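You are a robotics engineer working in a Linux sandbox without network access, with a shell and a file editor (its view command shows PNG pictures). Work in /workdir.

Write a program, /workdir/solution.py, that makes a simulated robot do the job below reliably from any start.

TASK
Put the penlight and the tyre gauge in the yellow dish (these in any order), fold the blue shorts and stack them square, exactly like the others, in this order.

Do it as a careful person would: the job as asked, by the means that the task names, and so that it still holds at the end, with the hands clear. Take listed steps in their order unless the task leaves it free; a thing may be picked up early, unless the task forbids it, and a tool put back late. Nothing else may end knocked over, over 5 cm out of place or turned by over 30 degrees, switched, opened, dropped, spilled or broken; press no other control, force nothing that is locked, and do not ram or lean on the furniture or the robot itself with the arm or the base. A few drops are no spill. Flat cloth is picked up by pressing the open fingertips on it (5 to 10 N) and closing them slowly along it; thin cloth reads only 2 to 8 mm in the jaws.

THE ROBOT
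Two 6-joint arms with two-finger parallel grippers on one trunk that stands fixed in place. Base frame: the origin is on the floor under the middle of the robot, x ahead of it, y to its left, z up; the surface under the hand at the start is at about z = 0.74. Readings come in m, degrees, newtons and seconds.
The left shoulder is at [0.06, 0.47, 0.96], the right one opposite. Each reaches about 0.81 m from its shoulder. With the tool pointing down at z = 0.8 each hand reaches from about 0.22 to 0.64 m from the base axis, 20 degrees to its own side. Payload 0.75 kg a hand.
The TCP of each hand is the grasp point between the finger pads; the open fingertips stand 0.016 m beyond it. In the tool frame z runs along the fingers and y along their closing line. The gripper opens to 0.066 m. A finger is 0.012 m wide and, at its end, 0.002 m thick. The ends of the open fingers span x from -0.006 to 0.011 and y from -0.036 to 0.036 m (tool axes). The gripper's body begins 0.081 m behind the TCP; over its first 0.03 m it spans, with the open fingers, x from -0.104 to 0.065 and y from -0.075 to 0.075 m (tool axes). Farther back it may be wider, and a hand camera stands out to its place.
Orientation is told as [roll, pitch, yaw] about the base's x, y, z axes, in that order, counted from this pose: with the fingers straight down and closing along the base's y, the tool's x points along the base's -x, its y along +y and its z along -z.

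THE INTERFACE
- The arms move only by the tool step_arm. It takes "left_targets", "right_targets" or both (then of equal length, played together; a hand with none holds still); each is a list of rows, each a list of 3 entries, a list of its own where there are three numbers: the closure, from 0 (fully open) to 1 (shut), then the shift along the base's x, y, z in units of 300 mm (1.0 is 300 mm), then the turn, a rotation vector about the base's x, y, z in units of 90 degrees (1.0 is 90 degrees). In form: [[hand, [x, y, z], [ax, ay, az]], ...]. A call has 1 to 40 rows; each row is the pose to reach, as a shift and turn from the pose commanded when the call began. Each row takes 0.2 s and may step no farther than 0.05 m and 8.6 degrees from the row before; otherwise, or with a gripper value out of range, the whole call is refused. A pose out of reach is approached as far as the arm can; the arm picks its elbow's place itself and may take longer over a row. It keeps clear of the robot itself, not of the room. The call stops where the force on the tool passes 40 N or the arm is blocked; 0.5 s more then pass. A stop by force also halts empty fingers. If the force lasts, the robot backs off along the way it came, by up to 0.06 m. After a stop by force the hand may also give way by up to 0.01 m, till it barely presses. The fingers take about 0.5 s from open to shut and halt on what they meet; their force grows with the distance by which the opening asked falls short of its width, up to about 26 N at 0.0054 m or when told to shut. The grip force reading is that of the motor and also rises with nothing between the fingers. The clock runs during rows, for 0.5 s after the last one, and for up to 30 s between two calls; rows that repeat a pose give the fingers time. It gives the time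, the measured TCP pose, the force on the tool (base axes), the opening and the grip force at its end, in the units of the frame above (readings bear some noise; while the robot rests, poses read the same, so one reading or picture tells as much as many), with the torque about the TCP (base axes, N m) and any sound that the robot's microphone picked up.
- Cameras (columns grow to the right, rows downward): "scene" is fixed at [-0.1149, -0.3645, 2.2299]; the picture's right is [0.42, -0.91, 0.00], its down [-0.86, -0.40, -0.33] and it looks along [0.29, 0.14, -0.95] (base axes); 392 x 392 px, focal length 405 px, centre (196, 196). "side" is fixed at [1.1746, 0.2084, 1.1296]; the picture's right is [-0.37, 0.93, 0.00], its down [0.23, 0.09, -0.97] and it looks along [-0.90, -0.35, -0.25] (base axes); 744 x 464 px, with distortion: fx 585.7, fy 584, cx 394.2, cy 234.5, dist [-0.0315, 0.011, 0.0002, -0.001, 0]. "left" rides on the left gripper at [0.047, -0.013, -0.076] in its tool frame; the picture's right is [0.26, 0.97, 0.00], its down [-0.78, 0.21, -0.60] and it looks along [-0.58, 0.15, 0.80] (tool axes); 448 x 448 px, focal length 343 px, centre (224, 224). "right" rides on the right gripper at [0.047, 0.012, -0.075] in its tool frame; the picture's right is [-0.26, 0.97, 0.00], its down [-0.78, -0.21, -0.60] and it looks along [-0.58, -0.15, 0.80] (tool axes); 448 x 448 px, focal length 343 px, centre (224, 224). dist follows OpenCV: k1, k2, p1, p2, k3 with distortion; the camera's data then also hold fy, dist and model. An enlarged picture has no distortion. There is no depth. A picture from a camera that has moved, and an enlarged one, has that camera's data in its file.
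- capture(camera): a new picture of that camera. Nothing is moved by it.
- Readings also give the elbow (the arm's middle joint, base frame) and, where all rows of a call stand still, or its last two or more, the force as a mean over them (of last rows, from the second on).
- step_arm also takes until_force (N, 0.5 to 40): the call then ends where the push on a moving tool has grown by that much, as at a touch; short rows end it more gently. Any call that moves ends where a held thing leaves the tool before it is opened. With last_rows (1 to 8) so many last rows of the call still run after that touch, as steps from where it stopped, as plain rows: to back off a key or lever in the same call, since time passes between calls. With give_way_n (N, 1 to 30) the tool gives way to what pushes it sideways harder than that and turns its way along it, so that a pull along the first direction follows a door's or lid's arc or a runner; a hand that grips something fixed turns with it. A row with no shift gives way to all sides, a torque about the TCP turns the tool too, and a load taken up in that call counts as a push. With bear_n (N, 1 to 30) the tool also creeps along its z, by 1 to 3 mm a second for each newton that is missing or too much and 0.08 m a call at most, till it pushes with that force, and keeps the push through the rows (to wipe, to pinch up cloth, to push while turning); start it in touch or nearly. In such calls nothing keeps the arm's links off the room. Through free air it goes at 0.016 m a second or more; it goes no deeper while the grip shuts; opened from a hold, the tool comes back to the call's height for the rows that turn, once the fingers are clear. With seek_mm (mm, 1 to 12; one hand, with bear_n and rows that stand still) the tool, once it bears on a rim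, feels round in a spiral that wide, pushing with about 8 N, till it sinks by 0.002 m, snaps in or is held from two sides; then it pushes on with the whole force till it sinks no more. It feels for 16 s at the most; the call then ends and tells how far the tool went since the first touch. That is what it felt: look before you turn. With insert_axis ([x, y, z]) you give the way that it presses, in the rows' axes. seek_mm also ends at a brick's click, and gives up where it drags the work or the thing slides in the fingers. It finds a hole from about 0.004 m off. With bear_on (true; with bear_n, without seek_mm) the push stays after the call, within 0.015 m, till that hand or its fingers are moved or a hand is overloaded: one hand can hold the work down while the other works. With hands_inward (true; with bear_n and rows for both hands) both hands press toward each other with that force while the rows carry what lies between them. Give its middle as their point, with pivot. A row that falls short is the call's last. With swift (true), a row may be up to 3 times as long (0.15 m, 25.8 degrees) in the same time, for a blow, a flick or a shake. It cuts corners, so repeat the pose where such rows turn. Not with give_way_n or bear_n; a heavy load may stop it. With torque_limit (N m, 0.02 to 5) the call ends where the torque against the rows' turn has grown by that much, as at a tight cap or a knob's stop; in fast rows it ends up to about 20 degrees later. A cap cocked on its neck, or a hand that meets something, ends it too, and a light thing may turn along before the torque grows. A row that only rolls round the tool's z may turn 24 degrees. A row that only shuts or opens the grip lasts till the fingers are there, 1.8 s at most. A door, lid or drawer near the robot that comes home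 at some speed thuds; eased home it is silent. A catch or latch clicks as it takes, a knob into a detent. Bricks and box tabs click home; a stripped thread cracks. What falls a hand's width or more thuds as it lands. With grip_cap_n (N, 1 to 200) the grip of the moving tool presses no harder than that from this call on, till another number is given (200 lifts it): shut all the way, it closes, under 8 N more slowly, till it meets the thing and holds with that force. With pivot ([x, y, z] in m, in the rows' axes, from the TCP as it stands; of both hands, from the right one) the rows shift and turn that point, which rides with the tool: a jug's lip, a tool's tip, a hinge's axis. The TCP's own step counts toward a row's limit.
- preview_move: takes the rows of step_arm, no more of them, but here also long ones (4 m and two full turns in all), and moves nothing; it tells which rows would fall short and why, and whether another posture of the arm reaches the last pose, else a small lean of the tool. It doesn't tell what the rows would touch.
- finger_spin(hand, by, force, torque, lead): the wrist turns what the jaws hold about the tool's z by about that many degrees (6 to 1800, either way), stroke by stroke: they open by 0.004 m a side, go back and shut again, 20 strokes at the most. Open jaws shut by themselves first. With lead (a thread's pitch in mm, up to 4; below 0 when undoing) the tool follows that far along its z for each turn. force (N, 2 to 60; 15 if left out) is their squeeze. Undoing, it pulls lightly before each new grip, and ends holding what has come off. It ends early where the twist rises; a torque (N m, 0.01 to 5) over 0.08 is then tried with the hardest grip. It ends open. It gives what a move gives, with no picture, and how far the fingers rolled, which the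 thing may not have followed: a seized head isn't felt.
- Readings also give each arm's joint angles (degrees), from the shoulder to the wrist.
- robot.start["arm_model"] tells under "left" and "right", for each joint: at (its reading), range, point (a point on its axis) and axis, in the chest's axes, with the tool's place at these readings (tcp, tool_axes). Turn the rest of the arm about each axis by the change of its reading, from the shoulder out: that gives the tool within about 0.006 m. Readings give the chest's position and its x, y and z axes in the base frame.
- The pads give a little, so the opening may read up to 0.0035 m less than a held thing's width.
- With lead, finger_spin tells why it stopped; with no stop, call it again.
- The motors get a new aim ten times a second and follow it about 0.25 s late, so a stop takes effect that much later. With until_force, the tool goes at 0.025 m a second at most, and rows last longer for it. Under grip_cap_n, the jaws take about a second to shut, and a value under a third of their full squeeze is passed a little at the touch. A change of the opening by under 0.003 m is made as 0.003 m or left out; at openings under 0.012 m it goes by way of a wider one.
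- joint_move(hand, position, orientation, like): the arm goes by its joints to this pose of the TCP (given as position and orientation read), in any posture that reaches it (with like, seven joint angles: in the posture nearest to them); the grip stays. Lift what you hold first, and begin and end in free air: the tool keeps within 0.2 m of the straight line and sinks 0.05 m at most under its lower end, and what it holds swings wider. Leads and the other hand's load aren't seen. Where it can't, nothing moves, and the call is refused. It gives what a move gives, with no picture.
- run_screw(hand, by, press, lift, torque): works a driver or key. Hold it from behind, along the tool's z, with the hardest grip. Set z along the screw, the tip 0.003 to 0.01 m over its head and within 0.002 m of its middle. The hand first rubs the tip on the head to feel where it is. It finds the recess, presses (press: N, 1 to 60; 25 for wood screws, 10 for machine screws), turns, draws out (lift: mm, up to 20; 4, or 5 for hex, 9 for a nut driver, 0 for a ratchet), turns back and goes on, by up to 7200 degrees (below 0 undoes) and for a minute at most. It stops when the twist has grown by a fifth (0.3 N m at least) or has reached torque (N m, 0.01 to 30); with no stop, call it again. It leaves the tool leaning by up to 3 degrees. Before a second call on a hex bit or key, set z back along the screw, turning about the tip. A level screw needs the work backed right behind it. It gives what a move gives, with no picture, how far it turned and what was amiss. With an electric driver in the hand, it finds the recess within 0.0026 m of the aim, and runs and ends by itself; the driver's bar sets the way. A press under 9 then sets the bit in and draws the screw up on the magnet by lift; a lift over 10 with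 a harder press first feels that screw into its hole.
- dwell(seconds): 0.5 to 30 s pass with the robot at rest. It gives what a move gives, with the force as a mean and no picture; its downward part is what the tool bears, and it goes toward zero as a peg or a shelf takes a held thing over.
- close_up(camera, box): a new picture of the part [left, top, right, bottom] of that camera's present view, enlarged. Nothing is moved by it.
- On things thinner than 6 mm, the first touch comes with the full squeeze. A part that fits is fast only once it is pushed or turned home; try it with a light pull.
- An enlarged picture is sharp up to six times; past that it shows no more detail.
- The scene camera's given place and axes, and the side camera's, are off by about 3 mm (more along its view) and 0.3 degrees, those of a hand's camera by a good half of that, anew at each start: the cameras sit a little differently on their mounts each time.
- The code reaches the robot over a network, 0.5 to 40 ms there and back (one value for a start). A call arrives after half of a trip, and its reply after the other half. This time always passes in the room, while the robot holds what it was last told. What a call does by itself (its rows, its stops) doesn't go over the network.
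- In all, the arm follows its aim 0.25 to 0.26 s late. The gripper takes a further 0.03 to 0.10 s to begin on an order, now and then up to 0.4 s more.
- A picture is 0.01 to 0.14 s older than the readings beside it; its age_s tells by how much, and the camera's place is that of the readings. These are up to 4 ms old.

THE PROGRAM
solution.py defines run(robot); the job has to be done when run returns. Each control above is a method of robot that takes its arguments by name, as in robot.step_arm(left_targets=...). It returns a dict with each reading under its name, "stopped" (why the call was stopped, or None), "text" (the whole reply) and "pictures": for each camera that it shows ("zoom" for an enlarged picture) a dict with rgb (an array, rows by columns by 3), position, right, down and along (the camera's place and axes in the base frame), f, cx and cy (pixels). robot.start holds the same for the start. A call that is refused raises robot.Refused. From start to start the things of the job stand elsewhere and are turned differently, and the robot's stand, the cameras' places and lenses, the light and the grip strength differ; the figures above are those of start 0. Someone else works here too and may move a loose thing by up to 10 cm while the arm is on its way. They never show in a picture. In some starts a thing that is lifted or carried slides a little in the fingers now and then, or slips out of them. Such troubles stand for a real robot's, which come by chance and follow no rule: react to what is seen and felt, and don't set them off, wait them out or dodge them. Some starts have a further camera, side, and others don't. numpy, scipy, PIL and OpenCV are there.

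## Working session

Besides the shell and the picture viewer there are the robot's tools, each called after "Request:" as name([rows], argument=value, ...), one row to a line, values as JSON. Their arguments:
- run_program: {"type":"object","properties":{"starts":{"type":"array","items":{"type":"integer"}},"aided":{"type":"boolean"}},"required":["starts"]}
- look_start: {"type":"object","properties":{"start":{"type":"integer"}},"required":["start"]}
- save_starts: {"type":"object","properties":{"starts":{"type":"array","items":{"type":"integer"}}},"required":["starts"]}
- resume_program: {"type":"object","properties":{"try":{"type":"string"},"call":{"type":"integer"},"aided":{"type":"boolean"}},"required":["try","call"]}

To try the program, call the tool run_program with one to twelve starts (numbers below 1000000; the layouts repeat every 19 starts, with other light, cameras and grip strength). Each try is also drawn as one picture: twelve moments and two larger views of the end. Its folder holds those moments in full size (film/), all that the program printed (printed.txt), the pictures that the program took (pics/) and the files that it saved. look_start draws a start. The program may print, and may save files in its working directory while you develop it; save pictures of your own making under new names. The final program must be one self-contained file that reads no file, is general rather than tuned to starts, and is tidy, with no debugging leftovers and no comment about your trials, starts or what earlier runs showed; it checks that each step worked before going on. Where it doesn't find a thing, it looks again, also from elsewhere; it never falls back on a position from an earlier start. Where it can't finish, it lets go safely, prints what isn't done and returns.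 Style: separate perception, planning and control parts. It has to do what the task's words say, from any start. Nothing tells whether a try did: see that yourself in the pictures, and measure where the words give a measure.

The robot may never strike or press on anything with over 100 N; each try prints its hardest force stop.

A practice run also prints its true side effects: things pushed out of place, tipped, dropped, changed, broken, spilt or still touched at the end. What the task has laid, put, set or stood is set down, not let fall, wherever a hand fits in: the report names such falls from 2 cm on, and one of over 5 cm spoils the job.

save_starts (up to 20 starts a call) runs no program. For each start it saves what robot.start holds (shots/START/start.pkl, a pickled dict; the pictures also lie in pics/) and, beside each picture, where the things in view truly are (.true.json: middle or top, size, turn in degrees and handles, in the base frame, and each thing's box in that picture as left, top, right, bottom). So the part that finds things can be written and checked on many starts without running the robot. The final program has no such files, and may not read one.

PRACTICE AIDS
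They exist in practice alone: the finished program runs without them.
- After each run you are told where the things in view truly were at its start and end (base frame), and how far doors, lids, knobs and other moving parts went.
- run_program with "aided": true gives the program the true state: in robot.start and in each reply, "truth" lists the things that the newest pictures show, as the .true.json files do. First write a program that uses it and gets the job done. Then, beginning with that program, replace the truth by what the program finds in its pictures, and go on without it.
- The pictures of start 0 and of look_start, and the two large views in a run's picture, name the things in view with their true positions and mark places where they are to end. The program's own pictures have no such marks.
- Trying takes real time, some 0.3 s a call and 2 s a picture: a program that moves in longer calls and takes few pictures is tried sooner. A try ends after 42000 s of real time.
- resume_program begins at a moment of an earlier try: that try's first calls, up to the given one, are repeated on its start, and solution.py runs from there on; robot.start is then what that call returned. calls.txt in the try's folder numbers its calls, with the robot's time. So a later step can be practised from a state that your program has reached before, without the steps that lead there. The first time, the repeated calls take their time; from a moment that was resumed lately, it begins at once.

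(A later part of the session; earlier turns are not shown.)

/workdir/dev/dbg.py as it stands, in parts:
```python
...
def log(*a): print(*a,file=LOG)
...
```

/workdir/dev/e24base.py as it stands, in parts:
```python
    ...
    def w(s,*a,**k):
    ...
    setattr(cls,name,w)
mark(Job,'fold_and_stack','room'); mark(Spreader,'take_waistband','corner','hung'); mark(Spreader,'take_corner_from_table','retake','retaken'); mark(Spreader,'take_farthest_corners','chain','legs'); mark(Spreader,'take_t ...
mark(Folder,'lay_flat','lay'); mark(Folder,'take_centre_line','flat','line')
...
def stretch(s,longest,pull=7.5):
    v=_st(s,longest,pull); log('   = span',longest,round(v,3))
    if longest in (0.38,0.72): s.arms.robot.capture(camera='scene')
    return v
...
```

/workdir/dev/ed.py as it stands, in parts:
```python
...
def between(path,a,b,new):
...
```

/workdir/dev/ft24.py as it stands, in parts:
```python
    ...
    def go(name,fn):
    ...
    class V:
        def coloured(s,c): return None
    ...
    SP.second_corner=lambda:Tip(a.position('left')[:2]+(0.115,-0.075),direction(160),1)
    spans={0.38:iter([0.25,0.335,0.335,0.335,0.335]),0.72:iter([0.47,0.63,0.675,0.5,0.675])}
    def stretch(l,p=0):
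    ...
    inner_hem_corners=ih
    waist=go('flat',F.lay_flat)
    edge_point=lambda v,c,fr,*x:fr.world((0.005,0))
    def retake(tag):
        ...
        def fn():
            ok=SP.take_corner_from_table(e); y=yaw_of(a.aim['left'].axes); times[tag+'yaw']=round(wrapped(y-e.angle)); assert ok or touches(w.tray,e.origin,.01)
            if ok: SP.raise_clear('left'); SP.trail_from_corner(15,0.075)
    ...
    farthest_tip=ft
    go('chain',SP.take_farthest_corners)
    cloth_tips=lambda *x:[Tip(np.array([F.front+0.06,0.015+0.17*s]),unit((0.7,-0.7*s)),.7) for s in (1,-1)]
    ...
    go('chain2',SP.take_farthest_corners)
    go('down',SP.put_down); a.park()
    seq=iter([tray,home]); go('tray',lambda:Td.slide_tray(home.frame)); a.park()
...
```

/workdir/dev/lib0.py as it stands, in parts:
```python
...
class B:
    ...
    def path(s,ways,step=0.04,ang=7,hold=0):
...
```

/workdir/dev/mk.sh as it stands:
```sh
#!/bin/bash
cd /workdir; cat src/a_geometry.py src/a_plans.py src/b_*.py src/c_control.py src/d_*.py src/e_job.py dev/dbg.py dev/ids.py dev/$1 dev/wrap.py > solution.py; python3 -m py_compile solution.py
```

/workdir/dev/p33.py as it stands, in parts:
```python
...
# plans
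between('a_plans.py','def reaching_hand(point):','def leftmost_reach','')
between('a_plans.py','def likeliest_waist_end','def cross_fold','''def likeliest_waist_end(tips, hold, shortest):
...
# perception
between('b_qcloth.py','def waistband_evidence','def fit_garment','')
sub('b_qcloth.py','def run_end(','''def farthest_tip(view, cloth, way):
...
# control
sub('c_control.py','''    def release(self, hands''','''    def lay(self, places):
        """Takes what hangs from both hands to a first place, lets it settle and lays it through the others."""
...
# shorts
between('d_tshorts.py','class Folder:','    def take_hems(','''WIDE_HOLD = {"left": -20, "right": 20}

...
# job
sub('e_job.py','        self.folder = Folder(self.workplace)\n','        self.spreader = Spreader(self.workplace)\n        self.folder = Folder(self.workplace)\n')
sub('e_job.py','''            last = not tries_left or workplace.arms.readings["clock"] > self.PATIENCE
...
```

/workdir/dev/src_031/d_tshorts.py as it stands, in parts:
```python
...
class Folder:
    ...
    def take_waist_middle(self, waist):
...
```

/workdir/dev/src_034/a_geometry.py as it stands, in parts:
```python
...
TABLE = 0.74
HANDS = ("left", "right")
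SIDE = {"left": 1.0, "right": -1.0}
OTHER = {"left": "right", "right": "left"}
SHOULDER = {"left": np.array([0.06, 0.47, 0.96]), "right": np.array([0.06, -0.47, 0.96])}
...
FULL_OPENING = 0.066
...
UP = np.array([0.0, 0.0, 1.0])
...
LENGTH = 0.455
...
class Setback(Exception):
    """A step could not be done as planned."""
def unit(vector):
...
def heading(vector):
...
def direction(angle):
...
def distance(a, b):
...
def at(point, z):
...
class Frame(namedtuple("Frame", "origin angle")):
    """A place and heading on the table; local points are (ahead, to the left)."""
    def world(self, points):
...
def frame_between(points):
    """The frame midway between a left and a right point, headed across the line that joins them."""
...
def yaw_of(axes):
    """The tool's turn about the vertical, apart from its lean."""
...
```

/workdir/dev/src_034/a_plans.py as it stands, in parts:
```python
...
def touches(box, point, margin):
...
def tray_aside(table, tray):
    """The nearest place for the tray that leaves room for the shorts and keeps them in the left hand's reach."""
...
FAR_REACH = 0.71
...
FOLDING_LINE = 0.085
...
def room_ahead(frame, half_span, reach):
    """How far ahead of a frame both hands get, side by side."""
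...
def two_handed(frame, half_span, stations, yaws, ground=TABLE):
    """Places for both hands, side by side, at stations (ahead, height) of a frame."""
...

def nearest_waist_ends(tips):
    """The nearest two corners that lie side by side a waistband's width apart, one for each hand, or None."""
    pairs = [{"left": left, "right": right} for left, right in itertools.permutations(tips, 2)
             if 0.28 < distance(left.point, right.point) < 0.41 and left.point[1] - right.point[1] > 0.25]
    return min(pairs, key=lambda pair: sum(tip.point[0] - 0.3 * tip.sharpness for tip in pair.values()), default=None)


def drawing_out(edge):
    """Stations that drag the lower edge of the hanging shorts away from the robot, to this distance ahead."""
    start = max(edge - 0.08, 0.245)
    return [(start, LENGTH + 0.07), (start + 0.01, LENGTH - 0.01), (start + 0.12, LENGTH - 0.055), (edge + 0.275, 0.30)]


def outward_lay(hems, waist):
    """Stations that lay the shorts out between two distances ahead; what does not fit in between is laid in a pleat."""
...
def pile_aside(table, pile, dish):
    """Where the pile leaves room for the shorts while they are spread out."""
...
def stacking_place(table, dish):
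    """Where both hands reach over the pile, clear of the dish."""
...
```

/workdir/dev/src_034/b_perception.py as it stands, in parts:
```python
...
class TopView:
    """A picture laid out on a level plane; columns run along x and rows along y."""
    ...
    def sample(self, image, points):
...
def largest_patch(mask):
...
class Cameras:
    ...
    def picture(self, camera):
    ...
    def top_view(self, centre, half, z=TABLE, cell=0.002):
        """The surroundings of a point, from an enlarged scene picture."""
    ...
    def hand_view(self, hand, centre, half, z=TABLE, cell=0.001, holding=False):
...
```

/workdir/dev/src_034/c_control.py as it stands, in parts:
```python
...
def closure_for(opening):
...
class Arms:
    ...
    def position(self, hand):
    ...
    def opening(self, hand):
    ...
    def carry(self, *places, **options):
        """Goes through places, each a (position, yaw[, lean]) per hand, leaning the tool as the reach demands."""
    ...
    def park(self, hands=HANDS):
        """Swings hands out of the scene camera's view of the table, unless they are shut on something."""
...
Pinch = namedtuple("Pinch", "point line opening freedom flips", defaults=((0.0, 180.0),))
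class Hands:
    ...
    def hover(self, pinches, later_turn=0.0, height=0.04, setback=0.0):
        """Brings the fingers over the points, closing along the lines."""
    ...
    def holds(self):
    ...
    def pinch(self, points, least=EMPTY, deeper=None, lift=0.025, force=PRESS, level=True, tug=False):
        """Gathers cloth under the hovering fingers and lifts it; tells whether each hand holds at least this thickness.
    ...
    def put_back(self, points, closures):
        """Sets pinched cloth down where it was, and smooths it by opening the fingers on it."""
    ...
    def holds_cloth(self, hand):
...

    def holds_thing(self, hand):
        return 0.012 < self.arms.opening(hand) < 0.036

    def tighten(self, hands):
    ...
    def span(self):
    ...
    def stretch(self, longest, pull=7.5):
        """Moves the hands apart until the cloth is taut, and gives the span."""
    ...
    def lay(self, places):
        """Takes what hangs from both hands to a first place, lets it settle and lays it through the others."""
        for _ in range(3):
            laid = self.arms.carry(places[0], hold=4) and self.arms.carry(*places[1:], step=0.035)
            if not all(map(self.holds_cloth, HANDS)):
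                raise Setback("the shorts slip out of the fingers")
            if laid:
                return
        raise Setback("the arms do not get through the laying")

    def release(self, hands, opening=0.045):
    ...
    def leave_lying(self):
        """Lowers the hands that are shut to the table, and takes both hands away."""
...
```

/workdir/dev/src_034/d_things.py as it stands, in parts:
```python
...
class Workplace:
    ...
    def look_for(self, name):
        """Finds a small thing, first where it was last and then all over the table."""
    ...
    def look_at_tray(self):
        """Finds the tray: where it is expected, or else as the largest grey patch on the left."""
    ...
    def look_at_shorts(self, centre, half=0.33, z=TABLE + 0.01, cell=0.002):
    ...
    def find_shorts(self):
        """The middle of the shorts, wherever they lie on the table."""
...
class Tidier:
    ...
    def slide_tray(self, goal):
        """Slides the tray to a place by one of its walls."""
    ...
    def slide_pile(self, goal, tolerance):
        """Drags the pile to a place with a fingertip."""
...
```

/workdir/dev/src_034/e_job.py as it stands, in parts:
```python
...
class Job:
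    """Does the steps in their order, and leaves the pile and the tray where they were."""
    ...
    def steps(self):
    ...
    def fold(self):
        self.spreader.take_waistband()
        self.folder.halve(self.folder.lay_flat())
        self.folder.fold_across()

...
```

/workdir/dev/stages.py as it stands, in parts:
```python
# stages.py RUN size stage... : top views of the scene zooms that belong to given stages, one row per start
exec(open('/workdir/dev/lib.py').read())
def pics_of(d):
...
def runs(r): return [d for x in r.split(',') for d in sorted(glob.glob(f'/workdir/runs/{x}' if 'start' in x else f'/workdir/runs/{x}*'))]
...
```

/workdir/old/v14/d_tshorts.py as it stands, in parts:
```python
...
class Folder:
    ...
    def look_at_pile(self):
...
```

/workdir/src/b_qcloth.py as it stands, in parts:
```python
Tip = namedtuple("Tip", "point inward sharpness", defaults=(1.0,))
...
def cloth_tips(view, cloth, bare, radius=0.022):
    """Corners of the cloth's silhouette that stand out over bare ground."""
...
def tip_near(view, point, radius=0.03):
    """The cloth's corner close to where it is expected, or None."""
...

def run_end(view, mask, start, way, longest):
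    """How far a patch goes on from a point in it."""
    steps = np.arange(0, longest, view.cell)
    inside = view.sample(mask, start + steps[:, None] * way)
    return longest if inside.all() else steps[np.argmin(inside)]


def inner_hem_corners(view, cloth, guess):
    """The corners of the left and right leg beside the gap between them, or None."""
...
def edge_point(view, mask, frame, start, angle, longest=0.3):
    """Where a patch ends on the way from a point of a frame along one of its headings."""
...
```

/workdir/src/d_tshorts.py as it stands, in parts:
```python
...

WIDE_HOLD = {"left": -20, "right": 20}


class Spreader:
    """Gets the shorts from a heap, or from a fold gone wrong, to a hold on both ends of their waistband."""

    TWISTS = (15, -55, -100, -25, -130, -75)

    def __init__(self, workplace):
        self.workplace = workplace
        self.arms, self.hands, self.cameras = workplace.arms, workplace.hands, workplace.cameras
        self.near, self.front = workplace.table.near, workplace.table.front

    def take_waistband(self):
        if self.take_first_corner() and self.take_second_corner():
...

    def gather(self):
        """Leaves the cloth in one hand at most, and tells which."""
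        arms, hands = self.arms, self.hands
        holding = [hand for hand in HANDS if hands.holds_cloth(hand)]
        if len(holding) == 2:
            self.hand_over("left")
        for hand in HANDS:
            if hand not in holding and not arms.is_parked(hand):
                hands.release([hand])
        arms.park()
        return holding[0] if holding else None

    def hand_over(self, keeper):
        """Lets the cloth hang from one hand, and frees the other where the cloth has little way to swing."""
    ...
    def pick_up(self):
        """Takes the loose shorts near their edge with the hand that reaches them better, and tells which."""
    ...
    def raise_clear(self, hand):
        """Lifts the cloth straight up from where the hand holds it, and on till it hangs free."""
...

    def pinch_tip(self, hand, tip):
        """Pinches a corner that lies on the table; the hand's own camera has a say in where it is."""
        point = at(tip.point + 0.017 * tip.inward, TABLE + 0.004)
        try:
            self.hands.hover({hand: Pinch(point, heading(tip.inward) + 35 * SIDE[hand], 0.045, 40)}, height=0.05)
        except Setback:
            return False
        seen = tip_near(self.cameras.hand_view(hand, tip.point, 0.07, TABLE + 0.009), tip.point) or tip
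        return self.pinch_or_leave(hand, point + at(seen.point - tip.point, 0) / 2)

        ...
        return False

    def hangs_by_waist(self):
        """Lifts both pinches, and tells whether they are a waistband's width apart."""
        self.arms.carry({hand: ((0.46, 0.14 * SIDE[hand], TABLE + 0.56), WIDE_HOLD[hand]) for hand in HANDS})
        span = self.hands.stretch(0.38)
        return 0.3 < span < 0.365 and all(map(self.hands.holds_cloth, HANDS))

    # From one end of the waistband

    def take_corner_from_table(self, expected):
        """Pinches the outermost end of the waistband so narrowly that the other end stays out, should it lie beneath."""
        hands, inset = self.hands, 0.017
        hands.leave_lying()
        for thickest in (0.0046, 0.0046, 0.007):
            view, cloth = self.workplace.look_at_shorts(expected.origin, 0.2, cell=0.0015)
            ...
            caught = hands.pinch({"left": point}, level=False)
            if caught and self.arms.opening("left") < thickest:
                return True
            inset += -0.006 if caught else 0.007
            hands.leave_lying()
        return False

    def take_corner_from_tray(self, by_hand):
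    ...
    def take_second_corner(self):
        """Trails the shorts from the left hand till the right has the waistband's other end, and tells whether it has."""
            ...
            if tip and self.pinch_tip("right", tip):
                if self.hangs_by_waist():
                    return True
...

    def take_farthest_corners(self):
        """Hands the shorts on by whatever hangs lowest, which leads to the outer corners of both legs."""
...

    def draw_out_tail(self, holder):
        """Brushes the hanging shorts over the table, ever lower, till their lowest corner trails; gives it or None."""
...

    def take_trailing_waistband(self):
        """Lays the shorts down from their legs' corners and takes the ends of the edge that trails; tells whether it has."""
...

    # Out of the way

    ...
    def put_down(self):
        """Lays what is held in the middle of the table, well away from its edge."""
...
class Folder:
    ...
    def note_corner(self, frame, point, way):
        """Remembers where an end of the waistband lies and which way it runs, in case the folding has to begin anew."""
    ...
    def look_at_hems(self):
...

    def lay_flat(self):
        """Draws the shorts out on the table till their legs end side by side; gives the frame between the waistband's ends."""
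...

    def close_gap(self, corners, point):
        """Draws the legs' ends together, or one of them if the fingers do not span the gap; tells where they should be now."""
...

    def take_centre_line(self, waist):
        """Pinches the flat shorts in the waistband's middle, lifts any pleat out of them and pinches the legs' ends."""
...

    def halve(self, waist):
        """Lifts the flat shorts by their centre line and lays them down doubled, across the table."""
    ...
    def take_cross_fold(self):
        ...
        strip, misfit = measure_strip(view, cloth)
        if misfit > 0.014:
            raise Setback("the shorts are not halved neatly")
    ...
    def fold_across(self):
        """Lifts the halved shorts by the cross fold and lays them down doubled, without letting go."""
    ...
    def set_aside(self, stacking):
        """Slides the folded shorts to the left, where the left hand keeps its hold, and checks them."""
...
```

```bash
cd /workdir; cat > /tmp/p1.py <<'E'
import sys; sys.path.insert(0,'/workdir/dev'); from ed import *
f='d_tshorts.py'
sub(f,'''WIDE_HOLD = {"left": -20, "right": 20}
''','''WIDE_HOLD = {"left": -20, "right": 20}
PEG_HOLD = {"left": -90, "right": 90}
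''')
between(f,'    TWISTS = ','    def gather(self)','''    TWISTS = (15, -55, -100)

    def __init__(self, workplace):
        self.workplace = workplace
        self.arms, self.hands, self.cameras = workplace.arms, workplace.hands, workplace.cameras
        self.near, self.front = workplace.table.near, workplace.table.front

    def take_waistband(self):
        """Ends with the shorts hanging by both ends of the waistband, and gives the yaws of the hands."""
        corner, self.workplace.waist_corner = self.workplace.waist_corner, None
        if corner is not None:
            self.take_corner_from_table(corner)
        elif not self.gather() and touches(self.workplace.tray, self.workplace.find_shorts(), 0.0):
            if any(map(self.take_corner_from_tray, (False, True))) and self.take_second_corner():
                return WIDE_HOLD
        self.search_waistband()
        return PEG_HOLD

''')
sub(f,'''        holding = [hand for hand in HANDS if hands.holds_cloth(hand)]
        if len(holding) == 2:
            self.hand_over("left")''','''        holding = list(filter(hands.holds_cloth, HANDS))
        if len(holding) == 2:
            self.hand_over("left")''')
between(f,'    def pinch_tip(self','    # From one end of the waistband','''    def pinch_corner(self, hand, corner, pinch, level=False):
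        """Pinches a corner that lies on the table; the hand's own camera has a say in where it is."""
        try:
            self.hands.hover({hand: pinch}, height=0.05)
        except Setback:
            return False
        seen = tip_near(self.cameras.hand_view(hand, corner, 0.07, TABLE + 0.009), corner)
        return self.pinch_or_leave(hand, pinch.point + (at(seen.point - corner, 0) / 2 if seen else 0), level)

    def pinch_tip(self, hand, tip):
        point = at(tip.point + 0.017 * tip.inward, TABLE + 0.004)
        return self.pinch_corner(hand, tip.point, Pinch(point, heading(tip.inward) + 35 * SIDE[hand], 0.045, 40))

    def pinch_or_leave(self, hand, point, level=False):
        if self.hands.pinch({hand: point}, level=level):
            return True
        self.hands.release([hand])
        self.arms.park([hand])
        return False

    def hangs_by_waist(self, yaws):
        """Lifts both pinches, and tells whether they are a waistband's width apart."""
        self.arms.carry({hand: ((0.46, 0.14 * SIDE[hand], TABLE + 0.56), yaws[hand]) for hand in HANDS})
        return 0.29 < self.hands.stretch(0.385) < 0.375 and self.hands.both_hold()

''')
sub(f,'''            if caught and self.arms.opening("left") < thickest:
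                return True
            inset += -0.006 if caught else 0.007
            hands.leave_lying()
        return False
''','''            if caught and self.arms.opening("left") < thickest:
                break
            inset += -0.006 if caught else 0.007
            hands.leave_lying()
''')
sub(f,"if self.hangs_by_waist():","if self.hangs_by_waist(WIDE_HOLD):")
between(f,'    def take_farthest_corners(self)','    def draw_out_tail(self','''    def search_waistband(self):
        """Hands the shorts on by their farthest corners till they trail from both legs, and then takes the waistband."""
        newest = "left"
        for _ in range(24):
            if not self.hands.both_hold():
                newest = self.take_lowest_corner()
            elif self.spread() < 0.55 and self.hands.both_hold():
                self.hand_over(newest)
            elif self.hands.both_hold():
                ends, nearest = self.trail_from_both()
                if ends and self.take_waist_ends(ends):
                    return
                if nearest and not ends:
                    newest = "left" if nearest.point[1] > 0 else "right"
                    self.hands.release([newest])
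                    self.pinch_tip(newest, nearest)
                elif self.hands.both_hold():
                    self.hand_over(newest)
        raise Setback("the waistband is not found")

    def take_lowest_corner(self):
        """Lets the shorts hang from one hand, tries to take their lowest corner with the other, and names that one."""
        holder = self.gather() or self.pick_up()
        if self.arms.position(holder)[2] < TABLE + 0.5:
            self.raise_clear(holder)
        tail = self.hands.holds_cloth(holder) and self.draw_out_tail(holder)
        if tail:
            self.pinch_tip(OTHER[holder], tail)
        return OTHER[holder]

    def spread(self):
        """Lifts both pinches, and tells how far the cloth lets them part."""
        frame = Frame(np.array([self.front + 0.12, 0.0]), 0.0)
        self.arms.carry(*two_handed(frame, self.hands.span() / 2, [(0, 0.42)], WIDE_HOLD))
        self.hands.tighten(HANDS)
        return self.hands.stretch(0.62)

''')
between(f,'    def take_trailing_waistband(self)','    # Out of the way','''    def trail_from_both(self):
        """Draws the shorts out from the robot; gives the waistband's ends if it trails, and the corner that trails most."""
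        frame, edge = Frame(np.array([0.0, 0.015]), 0.0), self.front + 0.055
        stations = drawing_out(edge) + [(min(edge + 0.42, room_ahead(frame, 0.25, FAR_REACH)), 0.04)]
        self.hands.lay(two_handed(frame, 0.25, stations, WIDE_HOLD, TABLE + 0.02))
        view, cloth = self.workplace.look_at_shorts(frame.world((edge + 0.13, 0)), cell=0.0015)
        tips = [tip for tip in cloth_tips(view, cloth, view.seen) if self.front < tip.point[0] < 0.56 and abs(tip.point[1]) < 0.3]
        return nearest_waist_ends(view, cloth, tips), min(tips, key=lambda tip: tip.point[0], default=None)

    def take_waist_ends(self, ends):
        """Pinches both ends of the waistband along the side seams, which leaves its layers equally long."""
        self.hands.release(HANDS)
        self.arms.park()
        angle = frame_between(ends).angle
        for hand, end in ends.items():
            pinches = (Pinch(at(Frame(end, angle).world((0.025, -SIDE[hand] * inset)), TABLE + 0.004), angle, 0.045, 10)
                       for inset in (0.008, 0.016))
            if not any(self.pinch_corner(hand, end, pinch, level=True) for pinch in pinches):
                return False
        return self.hangs_by_waist(PEG_HOLD)

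''')
between(f,'    def lay_flat(self)','    def close_gap(self','''    def lay_flat(self, yaws):
        """Draws the shorts out on the table till their legs end side by side; gives the frame between the waistband's ends."""
        frame, half, hems = Frame(np.array([0.0, FOLDING_LINE]), 0.0), self.hands.span() / 2, self.near + 0.045
        for again in range(3):
            if again:
                self.arms.carry(*two_handed(frame, half, [(0.55, LENGTH + 0.1)], yaws))
            self.hands.lay(two_handed(frame, half, outward_lay(hems, room_ahead(frame, half, FAR_REACH + 0.005)), yaws))
            corners = self.look_at_hems()[2]
            if corners is None or corners[:, 0].min() < self.near + 0.015:
                hems += 0.012
            elif corners[:, 0].mean() > 0.425:
                hems -= 0.02
            elif np.ptp(corners[:, 0]) < 0.035 + 0.01 * again:
                waist = frame_between(self.hands.holds())
                self.hands.release(HANDS)
                self.note_corner(waist, (-0.015, half), -90)
                return waist
        raise Setback("the shorts do not lie flat")

    def take_hems(self, corners):
        """Pinches the inner corners of both legs together, first closing the gap between them."""
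        hands, trusted, misses = self.hands, 0.09, 0
        for attempt in range(7):
            middle = corners.mean(axis=0)
            skew = np.clip(np.degrees(np.arctan2(corners[0, 0] - corners[1, 0], 0.06)), -30, 30)
            hands.hover({"right": Pinch(at(middle + (0.018, 0), TABLE + 0.004), 90 + skew, FULL_OPENING, 10)}, 90, height=0.06)
            view = self.cameras.hand_view("right", middle, 0.11, TABLE + 0.005)
            seen = inner_hem_corners(view, view.coloured("blue"), Frame(middle, 180.0))
            if seen is not None and distance(seen.mean(axis=0), middle) < trusted:
                corners = seen
            if distance(corners.mean(axis=0), middle) > 0.025:
                continue
            (x, y), gap, trusted = corners.mean(axis=0), corners[1, 1] - corners[0, 1], 0.022
            point = at((max(x + 0.018, self.near + 0.02), y), TABLE + 0.004)
            if gap > (0.022 if attempt < 2 or attempt % 2 else 0.045):
                corners = self.close_gap(corners, point)
                continue
            if hands.pinch({"right": point}, 0.003, lift=0.04):
                return
            hands.put_back({"right": point}, {"right": closure_for(0.05)})
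            misses += 1
            if misses == 3:
                break
        raise Setback("the legs' ends are not caught")

''')
between(f,'    def take_centre_line(self','    def halve(self','''    def take_waist_middle(self, edge, angle, pleat):
        """Pinches both layers in the waistband's middle, and lifts a pleat out of the shorts."""
        arms, hands, ahead = self.arms, self.hands, direction(angle)
        point = at(edge - max(0.03, 1.25 * (distance(edge, SHOULDER["left"]) - 0.7)) * ahead, TABLE + 0.004)
        hands.hover({"left": Pinch(point, angle + 90, 0.045, 20)}, 90, height=0.06)
        for again in range(5):
            if hands.pinch({"left": point}, TWO_LAYERS, level=not again):
                hands.tighten(["left"])
                arms.carry({"left": (point + min(0.04 + 0.9 * pleat, 0.15) * UP, yaw_of(arms.aim["left"].axes))}, step=0.03)
                if arms.opening("left") > TWO_LAYERS:
                    return
            # The lower layer lags behind, so the upper one is set back onto it.
            point -= at(0.016 * ahead, 0)
            hands.put_back({"left": point}, {"left": closure_for(0.045)})
        raise Setback("the waistband's middle is not caught")

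    def take_centre_line(self, waist):
        view, cloth, corners = self.look_at_hems()
        if corners is None:
            raise Setback("the shorts do not lie flat")
        edge = edge_point(view, cloth, waist, (-0.08, 0), 0, 0.12)
        self.take_waist_middle(edge, waist.angle, max(LENGTH - 0.02 - distance(edge, corners.mean(axis=0)), 0.0))
        self.take_hems(corners)

''')
sub(f,'PEG_HOLD = {"left": -90, "right": 90}\n','PEG_HOLD = {"left": -90, "right": 90}\nTWO_LAYERS = 0.00315\n')
sub(f,"if misfit > 0.014:","if misfit > 0.0085:")
sub('c_control.py','''    def holds_thing(self''','''    def both_hold(self):
        return all(map(self.holds_cloth, HANDS))

    def holds_thing(self''')
sub('c_control.py','if not all(map(self.holds_cloth, HANDS)):','if not self.both_hold():')
between('a_plans.py','def nearest_waist_ends(','def drawing_out','')
sub('b_qcloth.py','def run_end(view','''def nearest_waist_ends(view, cloth, tips):
    """The nearest two corners with a straight edge of a waistband's length between them, one for each hand, or None."""
    pairs = [{"left": left, "right": right} for left, right in itertools.permutations(tips, 2)
             if 0.3 < distance(left.point, right.point) < 0.41 and left.point[1] - right.point[1] > 0.25]
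    for pair in sorted(pairs, key=lambda pair: sum(tip.point[0] - 0.3 * tip.sharpness for tip in pair.values())):
        ends = {hand: tip.point for hand, tip in pair.items()}
        inside, outside = (view.sample(cloth, frame_between(ends).world(np.linspace((ahead, -0.13), (ahead, 0.13))))
                           for ahead in (0.03, -0.04))
        if inside.all() and not outside.any():
            return ends
    return None


def run_end(view''')
sub('e_job.py','''        self.spreader.take_waistband()
        self.folder.halve(self.folder.lay_flat())
''','''        yaws = self.spreader.take_waistband()
        self.folder.halve(self.folder.lay_flat(yaws))
''')
E
python3 /tmp/p1.py; cat dev/stages.py; cat > dev/t_ends.py <<'E'
src=open('/workdir/dev/stages.py').read().split("if __name__")[0]; exec(src)
ims=[]
for d in runs(sys.argv[1]):
    for q in pics_of(d):
        if q['stage']=='trail' and q['cam']=='zoom':
            v=TopView(pic(q['file']),(0.46,0.015),0.33,TABLE+0.01,0.0015); cloth=largest_patch(v.coloured('blue'))
            tips=[t for t in cloth_tips(v,cloth,v.seen) if 0.26<t.point[0]<0.56 and abs(t.point[1])<0.3]; e=nearest_waist_ends(v,cloth,tips); n=min(tips,key=lambda t:t.point[0],default=None)
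            print(d[-3:],q['n'],e and [x.round(2) for x in e.values()],n and n.point.round(2),n and round(float(n.sharpness),2))
E
python3 dev/t_ends.py 034
```

```text
# stages.py RUN size stage... : top views of the scene zooms that belong to given stages, one row per start
exec(open('/workdir/dev/lib.py').read())
def pics_of(d):
    "(call number, camera, file) for each picture that the program took"
    L=open(d+'/log.txt').read().split('\n'); fs=[f for f in sorted(glob.glob(d+'/pics/*.png')) if not os.path.basename(f).startswith('000')]
    out=[]; stage='start'; last=''
    for i,l in enumerate(L):
        if l.startswith('STAGE'): stage=l.split()[1]
        m=re.match(r'#(\d+) (capture|close_up) (\w+)',l)
        if m: out.append(dict(n=int(m[1]),cam='zoom' if m[2]=='close_up' else m[3],stage=stage,file=fs[len(out)],after=last,next=L[i+1],line=l))
        m=re.match(r'#\d+ \[[^\]]*\] (\S+)',l)
        if m: last=m[1]
    return out
def runs(r): return [d for x in r.split(',') for d in sorted(glob.glob(f'/workdir/runs/{x}' if 'start' in x else f'/workdir/runs/{x}*'))]
def zoom_view(p,half=None,z=TABLE+0.005,cell=0.002):
    c=p['position']+(lambda d:d*(z-p['position'][2])/d[2])(p['along']+(p['rgb'].shape[1]/2-p['cx'])/p['f']*p['right']+(p['rgb'].shape[0]/2-p['cy'])/p['f']*p['down'])
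    return TopView(p,c[:2],half or 0.33,z,cell)
if __name__=='__main__':
    S=int(sys.argv[2]); ncol=int(sys.argv[3]); ims=[]
    for d in runs(sys.argv[1]):
        P=pics_of(d); row=[]
        for spec in sys.argv[4:]:
            st,cam,k=spec.split(':'); sel=[q for q in P if q['stage']==st and q['cam']==cam]
            try: q=sel[int(k)]
            except IndexError: row.append(np.zeros((S,S,3),np.uint8)); continue
            p=pic(q['file']); t=f"{d.split('start')[1]} {st} #{q['n']}"
            if cam=='zoom': row.append(show(zoom_view(p),txt=t,size=S))
            else:
                i=cv2.resize(p['rgb'],(S,S),interpolation=cv2.INTER_AREA); i=np.clip(i*(245/max(np.percentile(i,98),120)),0,255).astype(np.uint8); cv2.putText(i,t,(2,12),0,0.42,(255,0,0),1); row.append(i)
        if any(r.any() for r in row): ims+=row
    save(grid(ims,ncol),'a')
171 317 [array([0.34, 0.2 ]), array([ 0.35, -0.16])] [0.34 0.2 ] 0.68
173 408 None [ 0.43 -0.09] 0.61
175 427 [array([0.53, 0.24]), array([ 0.45, -0.09])] [ 0.45 -0.09] 0.71
176 351 None [0.38 0.19] 0.67
176 408 None [ 0.37 -0.22] 0.68
176 444 [array([0.37, 0.14]), array([ 0.38, -0.26])] [0.37 0.14] 0.68
178 315 None [0.44 0.22] 0.66
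178 397 [array([0.47, 0.22]), array([ 0.42, -0.12])] [ 0.42 -0.12] 0.62
179 414 None [0.49 0.19] 0.61
179 471 None None None
181 409 [array([0.5 , 0.26]), array([ 0.42, -0.09])] [ 0.42 -0.09] 0.72
183 411 None [0.42 0.26] 0.67
183 443 [array([0.39, 0.2 ]), array([ 0.4 , -0.14])] [0.39 0.2 ] 0.71
184 232 None [0.46 0.25] 0.67
184 318 [array([0.48, 0.19]), array([ 0.49, -0.15])] [0.48 0.19] 0.66
184 458 [array([0.45, 0.19]), array([ 0.45, -0.17])] [ 0.45 -0.17] 0.61
186 208 None [0.38 0.18] 0.64
186 250 [array([0.42, 0.22]), array([ 0.41, -0.14])] [ 0.41 -0.14] 0.69
186 458 None None None
188 245 None [0.39 0.21] 0.7
188 337 None [0.45 0.02] 0.74
188 416 [array([0.39, 0.11]), array([ 0.45, -0.24])] [0.39 0.11] 0.72
189 231 [array([0.44, 0.28]), array([ 0.35, -0.08])] [ 0.35 -0.08] 0.67
189 460 [array([0.39, 0.23]), array([ 0.36, -0.13])] [ 0.36 -0.13] 0.61
```

```bash
cd /workdir; cat > /tmp/p2.py <<'E'
import sys; sys.path.insert(0,'/workdir/dev'); from ed import *
f='d_tshorts.py'
between(f,'    def search_waistband(self)','    def draw_out_tail(self','''    def search_waistband(self):
        """Hands the shorts on by their farthest corners till they trail from both legs, and then takes the waistband."""
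        hands, newest = self.hands, "left"
        for _ in range(12):
            if not hands.both_hold():
                newest = self.take_lowest_corner()
                continue
            ends, tip = self.trail_from_both() if self.spreads_wide() else (None, None)
            if ends and self.take_waist_ends(ends):
                return
            if tip and not ends:
                newest = "left" if tip.point[1] > 0 else "right"
                hands.release([newest])
                self.pinch_tip(newest, tip)
            elif hands.both_hold():
                self.hand_over(newest)
        raise Setback("the waistband is not found")

    def take_lowest_corner(self):
        """Lets the shorts hang from one hand, tries to take their lowest corner with the other, and names that one."""
        holder = self.gather() or self.pick_up()
        if self.arms.position(holder)[2] < TABLE + 0.5:
            self.raise_clear(holder)
        tail = self.hands.holds_cloth(holder) and self.draw_out_tail(holder)
        if tail:
            self.pinch_tip(OTHER[holder], tail)
        else:
            self.put_down()
        return OTHER[holder]

    def spreads_wide(self):
        """Lifts both pinches, and tells whether the cloth lets them part wider than the shorts are long."""
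        frame = Frame(np.array([self.front + 0.12, 0.0]), 0.0)
        self.arms.carry(*two_handed(frame, self.hands.span() / 2, [(0, 0.42)], WIDE_HOLD))
        self.hands.tighten(HANDS)
        return self.hands.stretch(0.6) > 0.55 and self.hands.both_hold()

''')
E
python3 /tmp/p2.py
sed -e "s/mark(Spreader,'take_farthest_corners','chain','legs'); mark(Spreader,'take_trailing_waistband','trail')/mark(Spreader,'search_waistband','chain'); mark(Spreader,'take_lowest_corner','tail'); mark(Spreader,'trail_from_both','trail'); mark(Spreader,'take_waist_ends','ends','ended')/" -e "s/longest in (0.38,0.72)/longest in (0.385,0.6)/" dev/e24base.py > dev/base.py
cp dev/base.py dev/e25.py; cat >> dev/e25.py <<'E'
CAP=8000
import os
VAR=[None]
def twe(self,ends):
    log('STAGE ends',VAR[0])
    self.hands.release(HANDS); self.arms.park(); angle=frame_between(ends).angle
    self.cameras.top_view(frame_between(ends).origin,0.2)
    for hand,end in ends.items():
        if VAR[0]=='C': pinches=(Pinch(at(Frame(end,angle).world((0.02,-SIDE[hand]*i)),TABLE+0.004),angle+90,0.04,10) for i in (0.006,0.014))
        else: pinches=(Pinch(at(Frame(end,angle).world((0.025,-SIDE[hand]*i)),TABLE+0.004),angle,0.045,10) for i in (0.008,0.016))
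        if not any(self.pinch_corner(hand,end,p,level=True) for p in pinches): return False
    v=self.hangs_by_waist(PEG_HOLD if VAR[0]=='A' else WIDE_HOLD); log('STAGE ended',v)
    if 'side' in self.arms.robot.start['pictures']: self.cameras.picture('side')
    return v
Spreader.take_waist_ends=twe
def main(robot):
    job=Job(robot); w=job.workplace; sp=job.spreader; F=job.folder
    for _,step in job.steps()[:2]: job.attempt(step); job.attempt(job.clear_hands)
    job.tidier.slide_tray(tray_aside(w.table,w.look_at_tray())); dish=w.look_for('dish')
    aside,stacking=pile_aside(w.table,w.look_at_pile(),dish),stacking_place(w.table,dish); job.tidier.slide_pile(aside,0.03)
    log('STAGE corner'); any(map(sp.take_corner_from_tray,(False,True)))
    k=int(round(job.pile_home.origin[0]*1000))%3; order=('ABC','BCA','CBA')[k]; log('ORDER',order); print(order)
    for n,v in enumerate(order):
        VAR[0]=v; last=n==2 or time.time()-T0>5200
        def cycle():
            sp.search_waistband(); waist=F.lay_flat(PEG_HOLD if v=='A' else WIDE_HOLD)
            log('STAGE band',v); w.arms.park(); w.cameras.top_view(waist.origin,0.2)
            w.hands.hover({'left':Pinch(at(waist.world((-0.03,0)),TABLE+0.004),waist.angle+90,0.045,20)},90,height=0.06); w.cameras.picture('left')
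            if last:
                F.halve(waist); F.fold_across(); F.set_aside(stacking); log('STAGE good'); return
            log('STAGE hems'); w.arms.park(); w.cameras.top_view((0.45,0.05),0.33); A,B,C,D,N=robot.cloth(); mid=(A+B+C+D)[:2]/4
            for P in (A,B):
                h='left' if P[1]>mid[1] else 'right'; sp.pinch_tip(h,Tip(P[:2],unit((1,-SIDE[h]))))
        job.attempt(cycle)
        if last: break
E
python3 - <<'E'
s=open('/workdir/dev/ft24.py').read()
s=s.replace("spans={0.38:iter([0.25,0.335,0.335,0.335,0.335]),0.72:iter([0.47,0.63,0.675,0.5,0.675])}","spans={0.385:iter([0.25,0.335,0.335,0.335,0.335]),0.6:iter([0.47,0.61,0.61,0.61,0.61,.61,.61,.61])}")
s=s.replace("waist=go('flat',F.lay_flat)","waist=go('flat',lambda:F.lay_flat(WIDE_HOLD))")
s=s.replace("ok=SP.take_corner_from_table(e);","SP.take_corner_from_table(e); ok=w.hands.holds_cloth('left');")
i=s.index("    go('chain',SP.take_farthest_corners)"); j=s.index("    go('down'")
s=s[:i]+'''    sd=1 if i%2 else -1
    cloth_tips=lambda *x:[Tip(np.array([F.front+0.12,0.2*sd]),unit((0.7,-0.7*sd)),.7)]
    EN=iter([None]+[{h:np.array([F.front+(0.1,0.16,0.19)[i%3]+0.02*SIDE[h]*sd,0.02*sd+0.015+0.18*SIDE[h]]) for h in HANDS}]*3); nearest_waist_ends=lambda *x:next(EN)
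    def las2(*x,**k):
        a.park(); v=V(); v.seen=None; return v,None
    w.look_at_shorts=las2
    go('chain',SP.search_waistband); waist=go('flat2',lambda:F.lay_flat(PEG_HOLD)); go('halve2',lambda:F.halve(waist)); go('across2',F.fold_across)
'''+s[j:]
open('/workdir/dev/ft25.py','w').write(s)
E
dev/mk.sh base.py && time python3 dev/ft25.py; grep -B1 BAD /tmp/fk/log.txt | cut -c1-220 | head -40
```

```text
0 773 [ 0.24  0.47 -0.93  0.26] [] {'relay': array([ 0.33, -0.02]), 'flatyaw': 134, 'stripyaw': 0, 'packyaw': 0}
1 821 [ 0.19  0.82 -0.6   0.26] [] {'relay': array([ 0.28, -0.02]), 'flatyaw': 20, 'stripyaw': 0, 'packyaw': 0}
2 811 [ 0.33  0.77 -0.56  0.36] [] {'relay': array([ 0.42, -0.02]), 'flatyaw': 20, 'stripyaw': 0, 'packyaw': 0}
3 818 [ 0.18  0.6  -0.82  0.26] [] {'relay': array([ 0.28, -0.02]), 'flatyaw': 20, 'stripyaw': 0, 'packyaw': 0}
4 812 [ 0.28  0.71 -0.72  0.31] [] {'relay': array([ 0.37, -0.02]), 'flatyaw': 20, 'stripyaw': 0, 'packyaw': 0}
5 822 [ 0.18  0.72 -0.68  0.26] [] {'relay': array([ 0.28, -0.02]), 'flatyaw': 20, 'stripyaw': 0, 'packyaw': 0}
6 819 [ 0.19  0.59 -0.82  0.26] [] {'relay': array([ 0.28, -0.02]), 'flatyaw': 20, 'stripyaw': 0, 'packyaw': 0}
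7 818 [ 0.28  0.62 -0.82  0.31] [] {'relay': array([ 0.37, -0.02]), 'flatyaw': 20, 'stripyaw': 0, 'packyaw': 0}
8 824 [ 0.34  0.76 -0.66  0.36] [] {'relay': array([ 0.43, -0.02]), 'flatyaw': 20, 'stripyaw': 0, 'packyaw': 5}
9 823 [ 0.18  0.7  -0.72  0.26] [] {'relay': array([ 0.28, -0.02]), 'flatyaw': 20, 'stripyaw': 0, 'packyaw': 0}
10 821 [ 0.26  0.61 -0.83  0.29] [] {'relay': array([ 0.35, -0.02]), 'flatyaw': 20, 'stripyaw': 0, 'packyaw': 0}
11 818 [ 0.18  0.55 -0.86  0.26] [] {'relay': array([ 0.28, -0.02]), 'flatyaw': 20, 'stripyaw': 0, 'packyaw': 0}
12 832 [ 0.23  0.66 -0.77  0.26] [] {'relay': array([ 0.32, -0.02]), 'flatyaw': 20, 'stripyaw': 0, 'packyaw': 0}
13 826 [ 0.33  0.76 -0.66  0.35] [] {'relay': array([ 0.42, -0.02]), 'flatyaw': 20, 'stripyaw': 0, 'packyaw': 0}
14 774 [ 0.23  0.56 -0.86  0.26] [] {'relay': array([ 0.32, -0.02]), 'flatyaw': 134, 'stripyaw': 0, 'packyaw': 0}
15 810 [ 0.28  0.72 -0.71  0.31] [] {'relay': array([ 0.37, -0.02]), 'flatyaw': 20, 'stripyaw': 0, 'packyaw': 0}
16 819 [ 0.25  0.66 -0.77  0.27] [] {'relay': array([ 0.34, -0.02]), 'flatyaw': 20, 'stripyaw': 0, 'packyaw': 0}
17 822 [ 0.23  0.56 -0.81  0.26] [] {'relay': array([ 0.32, -0.02]), 'flatyaw': 20, 'stripyaw': 0, 'packyaw': 0}
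18 771 [ 0.18  0.5  -0.92  0.26] [] {'relay': array([ 0.28, -0.02]), 'flatyaw': 134, 'stripyaw': 0, 'packyaw': 0}
real	3m59.291s
user	3m33.681s
sys	0m4.762s
```

```bash
cd /workdir; awk '/===== 4$/,/===== 5$/' /tmp/fk/log.txt | awk '/STAGE chain/,/STAGE halve2/' | grep -E "hover<pinch_corner|hangs_by|lay<|spreads|release|STAGE" | sed 's/e\[[^]]*\] F\[[^]]*\]//g' | cut -c1-200 | tail -28
```

```text
#285 [622.6 rt59] spreads_wide<search_waistband | l [0.43  0.306 1.16 ]  o0.005 g25 y-20 t0 | r [ 0.43  -0.306  1.16 ]  o0.005 g25 y20 t0
#286 [623.3 rt59] stretch<spreads_wide | l [0.43  0.305 1.16 ]  o0.005 g25 y-20 t0 | r [ 0.43  -0.305  1.16 ]  o0.005 g25 y20 t0
STAGE trail
#287 [625.6 rt59] lay<trail_from_both | l [0.285 0.265 1.285]  o0.005 g25 y-20 t15 | r [ 0.285 -0.235  1.285]  o0.005 g25 y20 t20
#288 [630.7 rt59] lay<trail_from_both | l [0.73  0.265 0.8  ]  o0.005 g25 y-20 t35 | r [ 0.73  -0.235  0.8  ]  o0.005 g25 y20 t40
#289 [631.4 rt59] release<search_waistband | r [ 0.73  -0.235  0.8  ]  o0.045 g25 y20 t40
#290 [632.3 rt59] withdraw<release | r [ 0.693 -0.245  0.866]  o0.045 g25 y20 t40
#291 [636.0 rt60] hover<pinch_corner | r [ 0.442 -0.188  0.81 ]  o0.045 g25 y100 t0
#295 [641.6 rt60] spreads_wide<search_waistband | l [0.43  0.269 1.16 ]  o0.005 g25 y-20 t0 | r [ 0.43  -0.269  1.16 ]  o0.005 g25 y20 t0
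#296 [642.3 rt60] stretch<spreads_wide | l [0.43  0.305 1.16 ]  o0.005 g25 y-20 t0 | r [ 0.43  -0.305  1.16 ]  o0.005 g25 y20 t0
STAGE trail
#297 [644.6 rt60] lay<trail_from_both | l [0.285 0.265 1.285]  o0.005 g25 y-20 t15 | r [ 0.285 -0.235  1.285]  o0.005 g25 y20 t20
#298 [649.7 rt60] lay<trail_from_both | l [0.73  0.265 0.8  ]  o0.005 g25 y-20 t35 | r [ 0.73  -0.235  0.8  ]  o0.005 g25 y20 t40
STAGE ends
#299 [650.4 rt60] release<take_waist_ends | l [0.73  0.265 0.8  ]  o0.045 g25 y-20 t35 | r [ 0.73  -0.235  0.8  ]  o0.045 g25 y20 t40
#300 [651.3 rt60] withdraw<release | l [0.697 0.274 0.869]  o0.045 g25 y-20 t35 | r [ 0.693 -0.245  0.866]  o0.045 g25 y20 t40
#302 [661.1 rt60] hover<pinch_corner | l [0.476 0.17  0.81 ]  o0.045 g25 y-84 t0
#309 [674.0 rt60] hover<pinch_corner | r [ 0.514 -0.174  0.81 ]  o0.045 g25 y96 t0
#316 [684.7 rt60] hangs_by_waist<take_waist_ends | l [0.46 0.14 1.3 ]  o0.005 g25 y-90 t50 | r [ 0.46 -0.14  1.3 ]  o0.005 g25 y90 t50
#317 [685.4 rt60] stretch<hangs_by_waist | l [0.46  0.168 1.3  ]  o0.005 g25 y-90 t50 | r [ 0.46  -0.167  1.3  ]  o0.005 g25 y90 t50
STAGE ended True
STAGE flat2
STAGE lay
#318 [687.7 rt60] lay<lay_flat | l [0.25  0.253 1.265]  o0.005 g25 y-90 t15 | r [ 0.25  -0.082  1.265]  o0.005 g25 y90 t30
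#319 [694.2 rt61] lay<lay_flat | l [0.661 0.253 0.775]  o0.005 g25 y-90 t15 | r [ 0.661 -0.082  0.775]  o0.005 g25 y90 t45
#320 [694.9 rt61] release<lay_flat | l [0.661 0.253 0.775]  o0.045 g25 y-90 t15 | r [ 0.661 -0.082  0.775]  o0.045 g25 y90 t45
#321 [695.8 rt61] withdraw<release | l [0.646 0.257 0.853]  o0.045 g25 y-90 t15 | r [ 0.624 -0.104  0.837]  o0.045 g25 y90 t45
STAGE halve2
```

```bash
cd /workdir; cp -r src dev/src_035; dev/mk.sh e25.py
```

```text
(no output)
```

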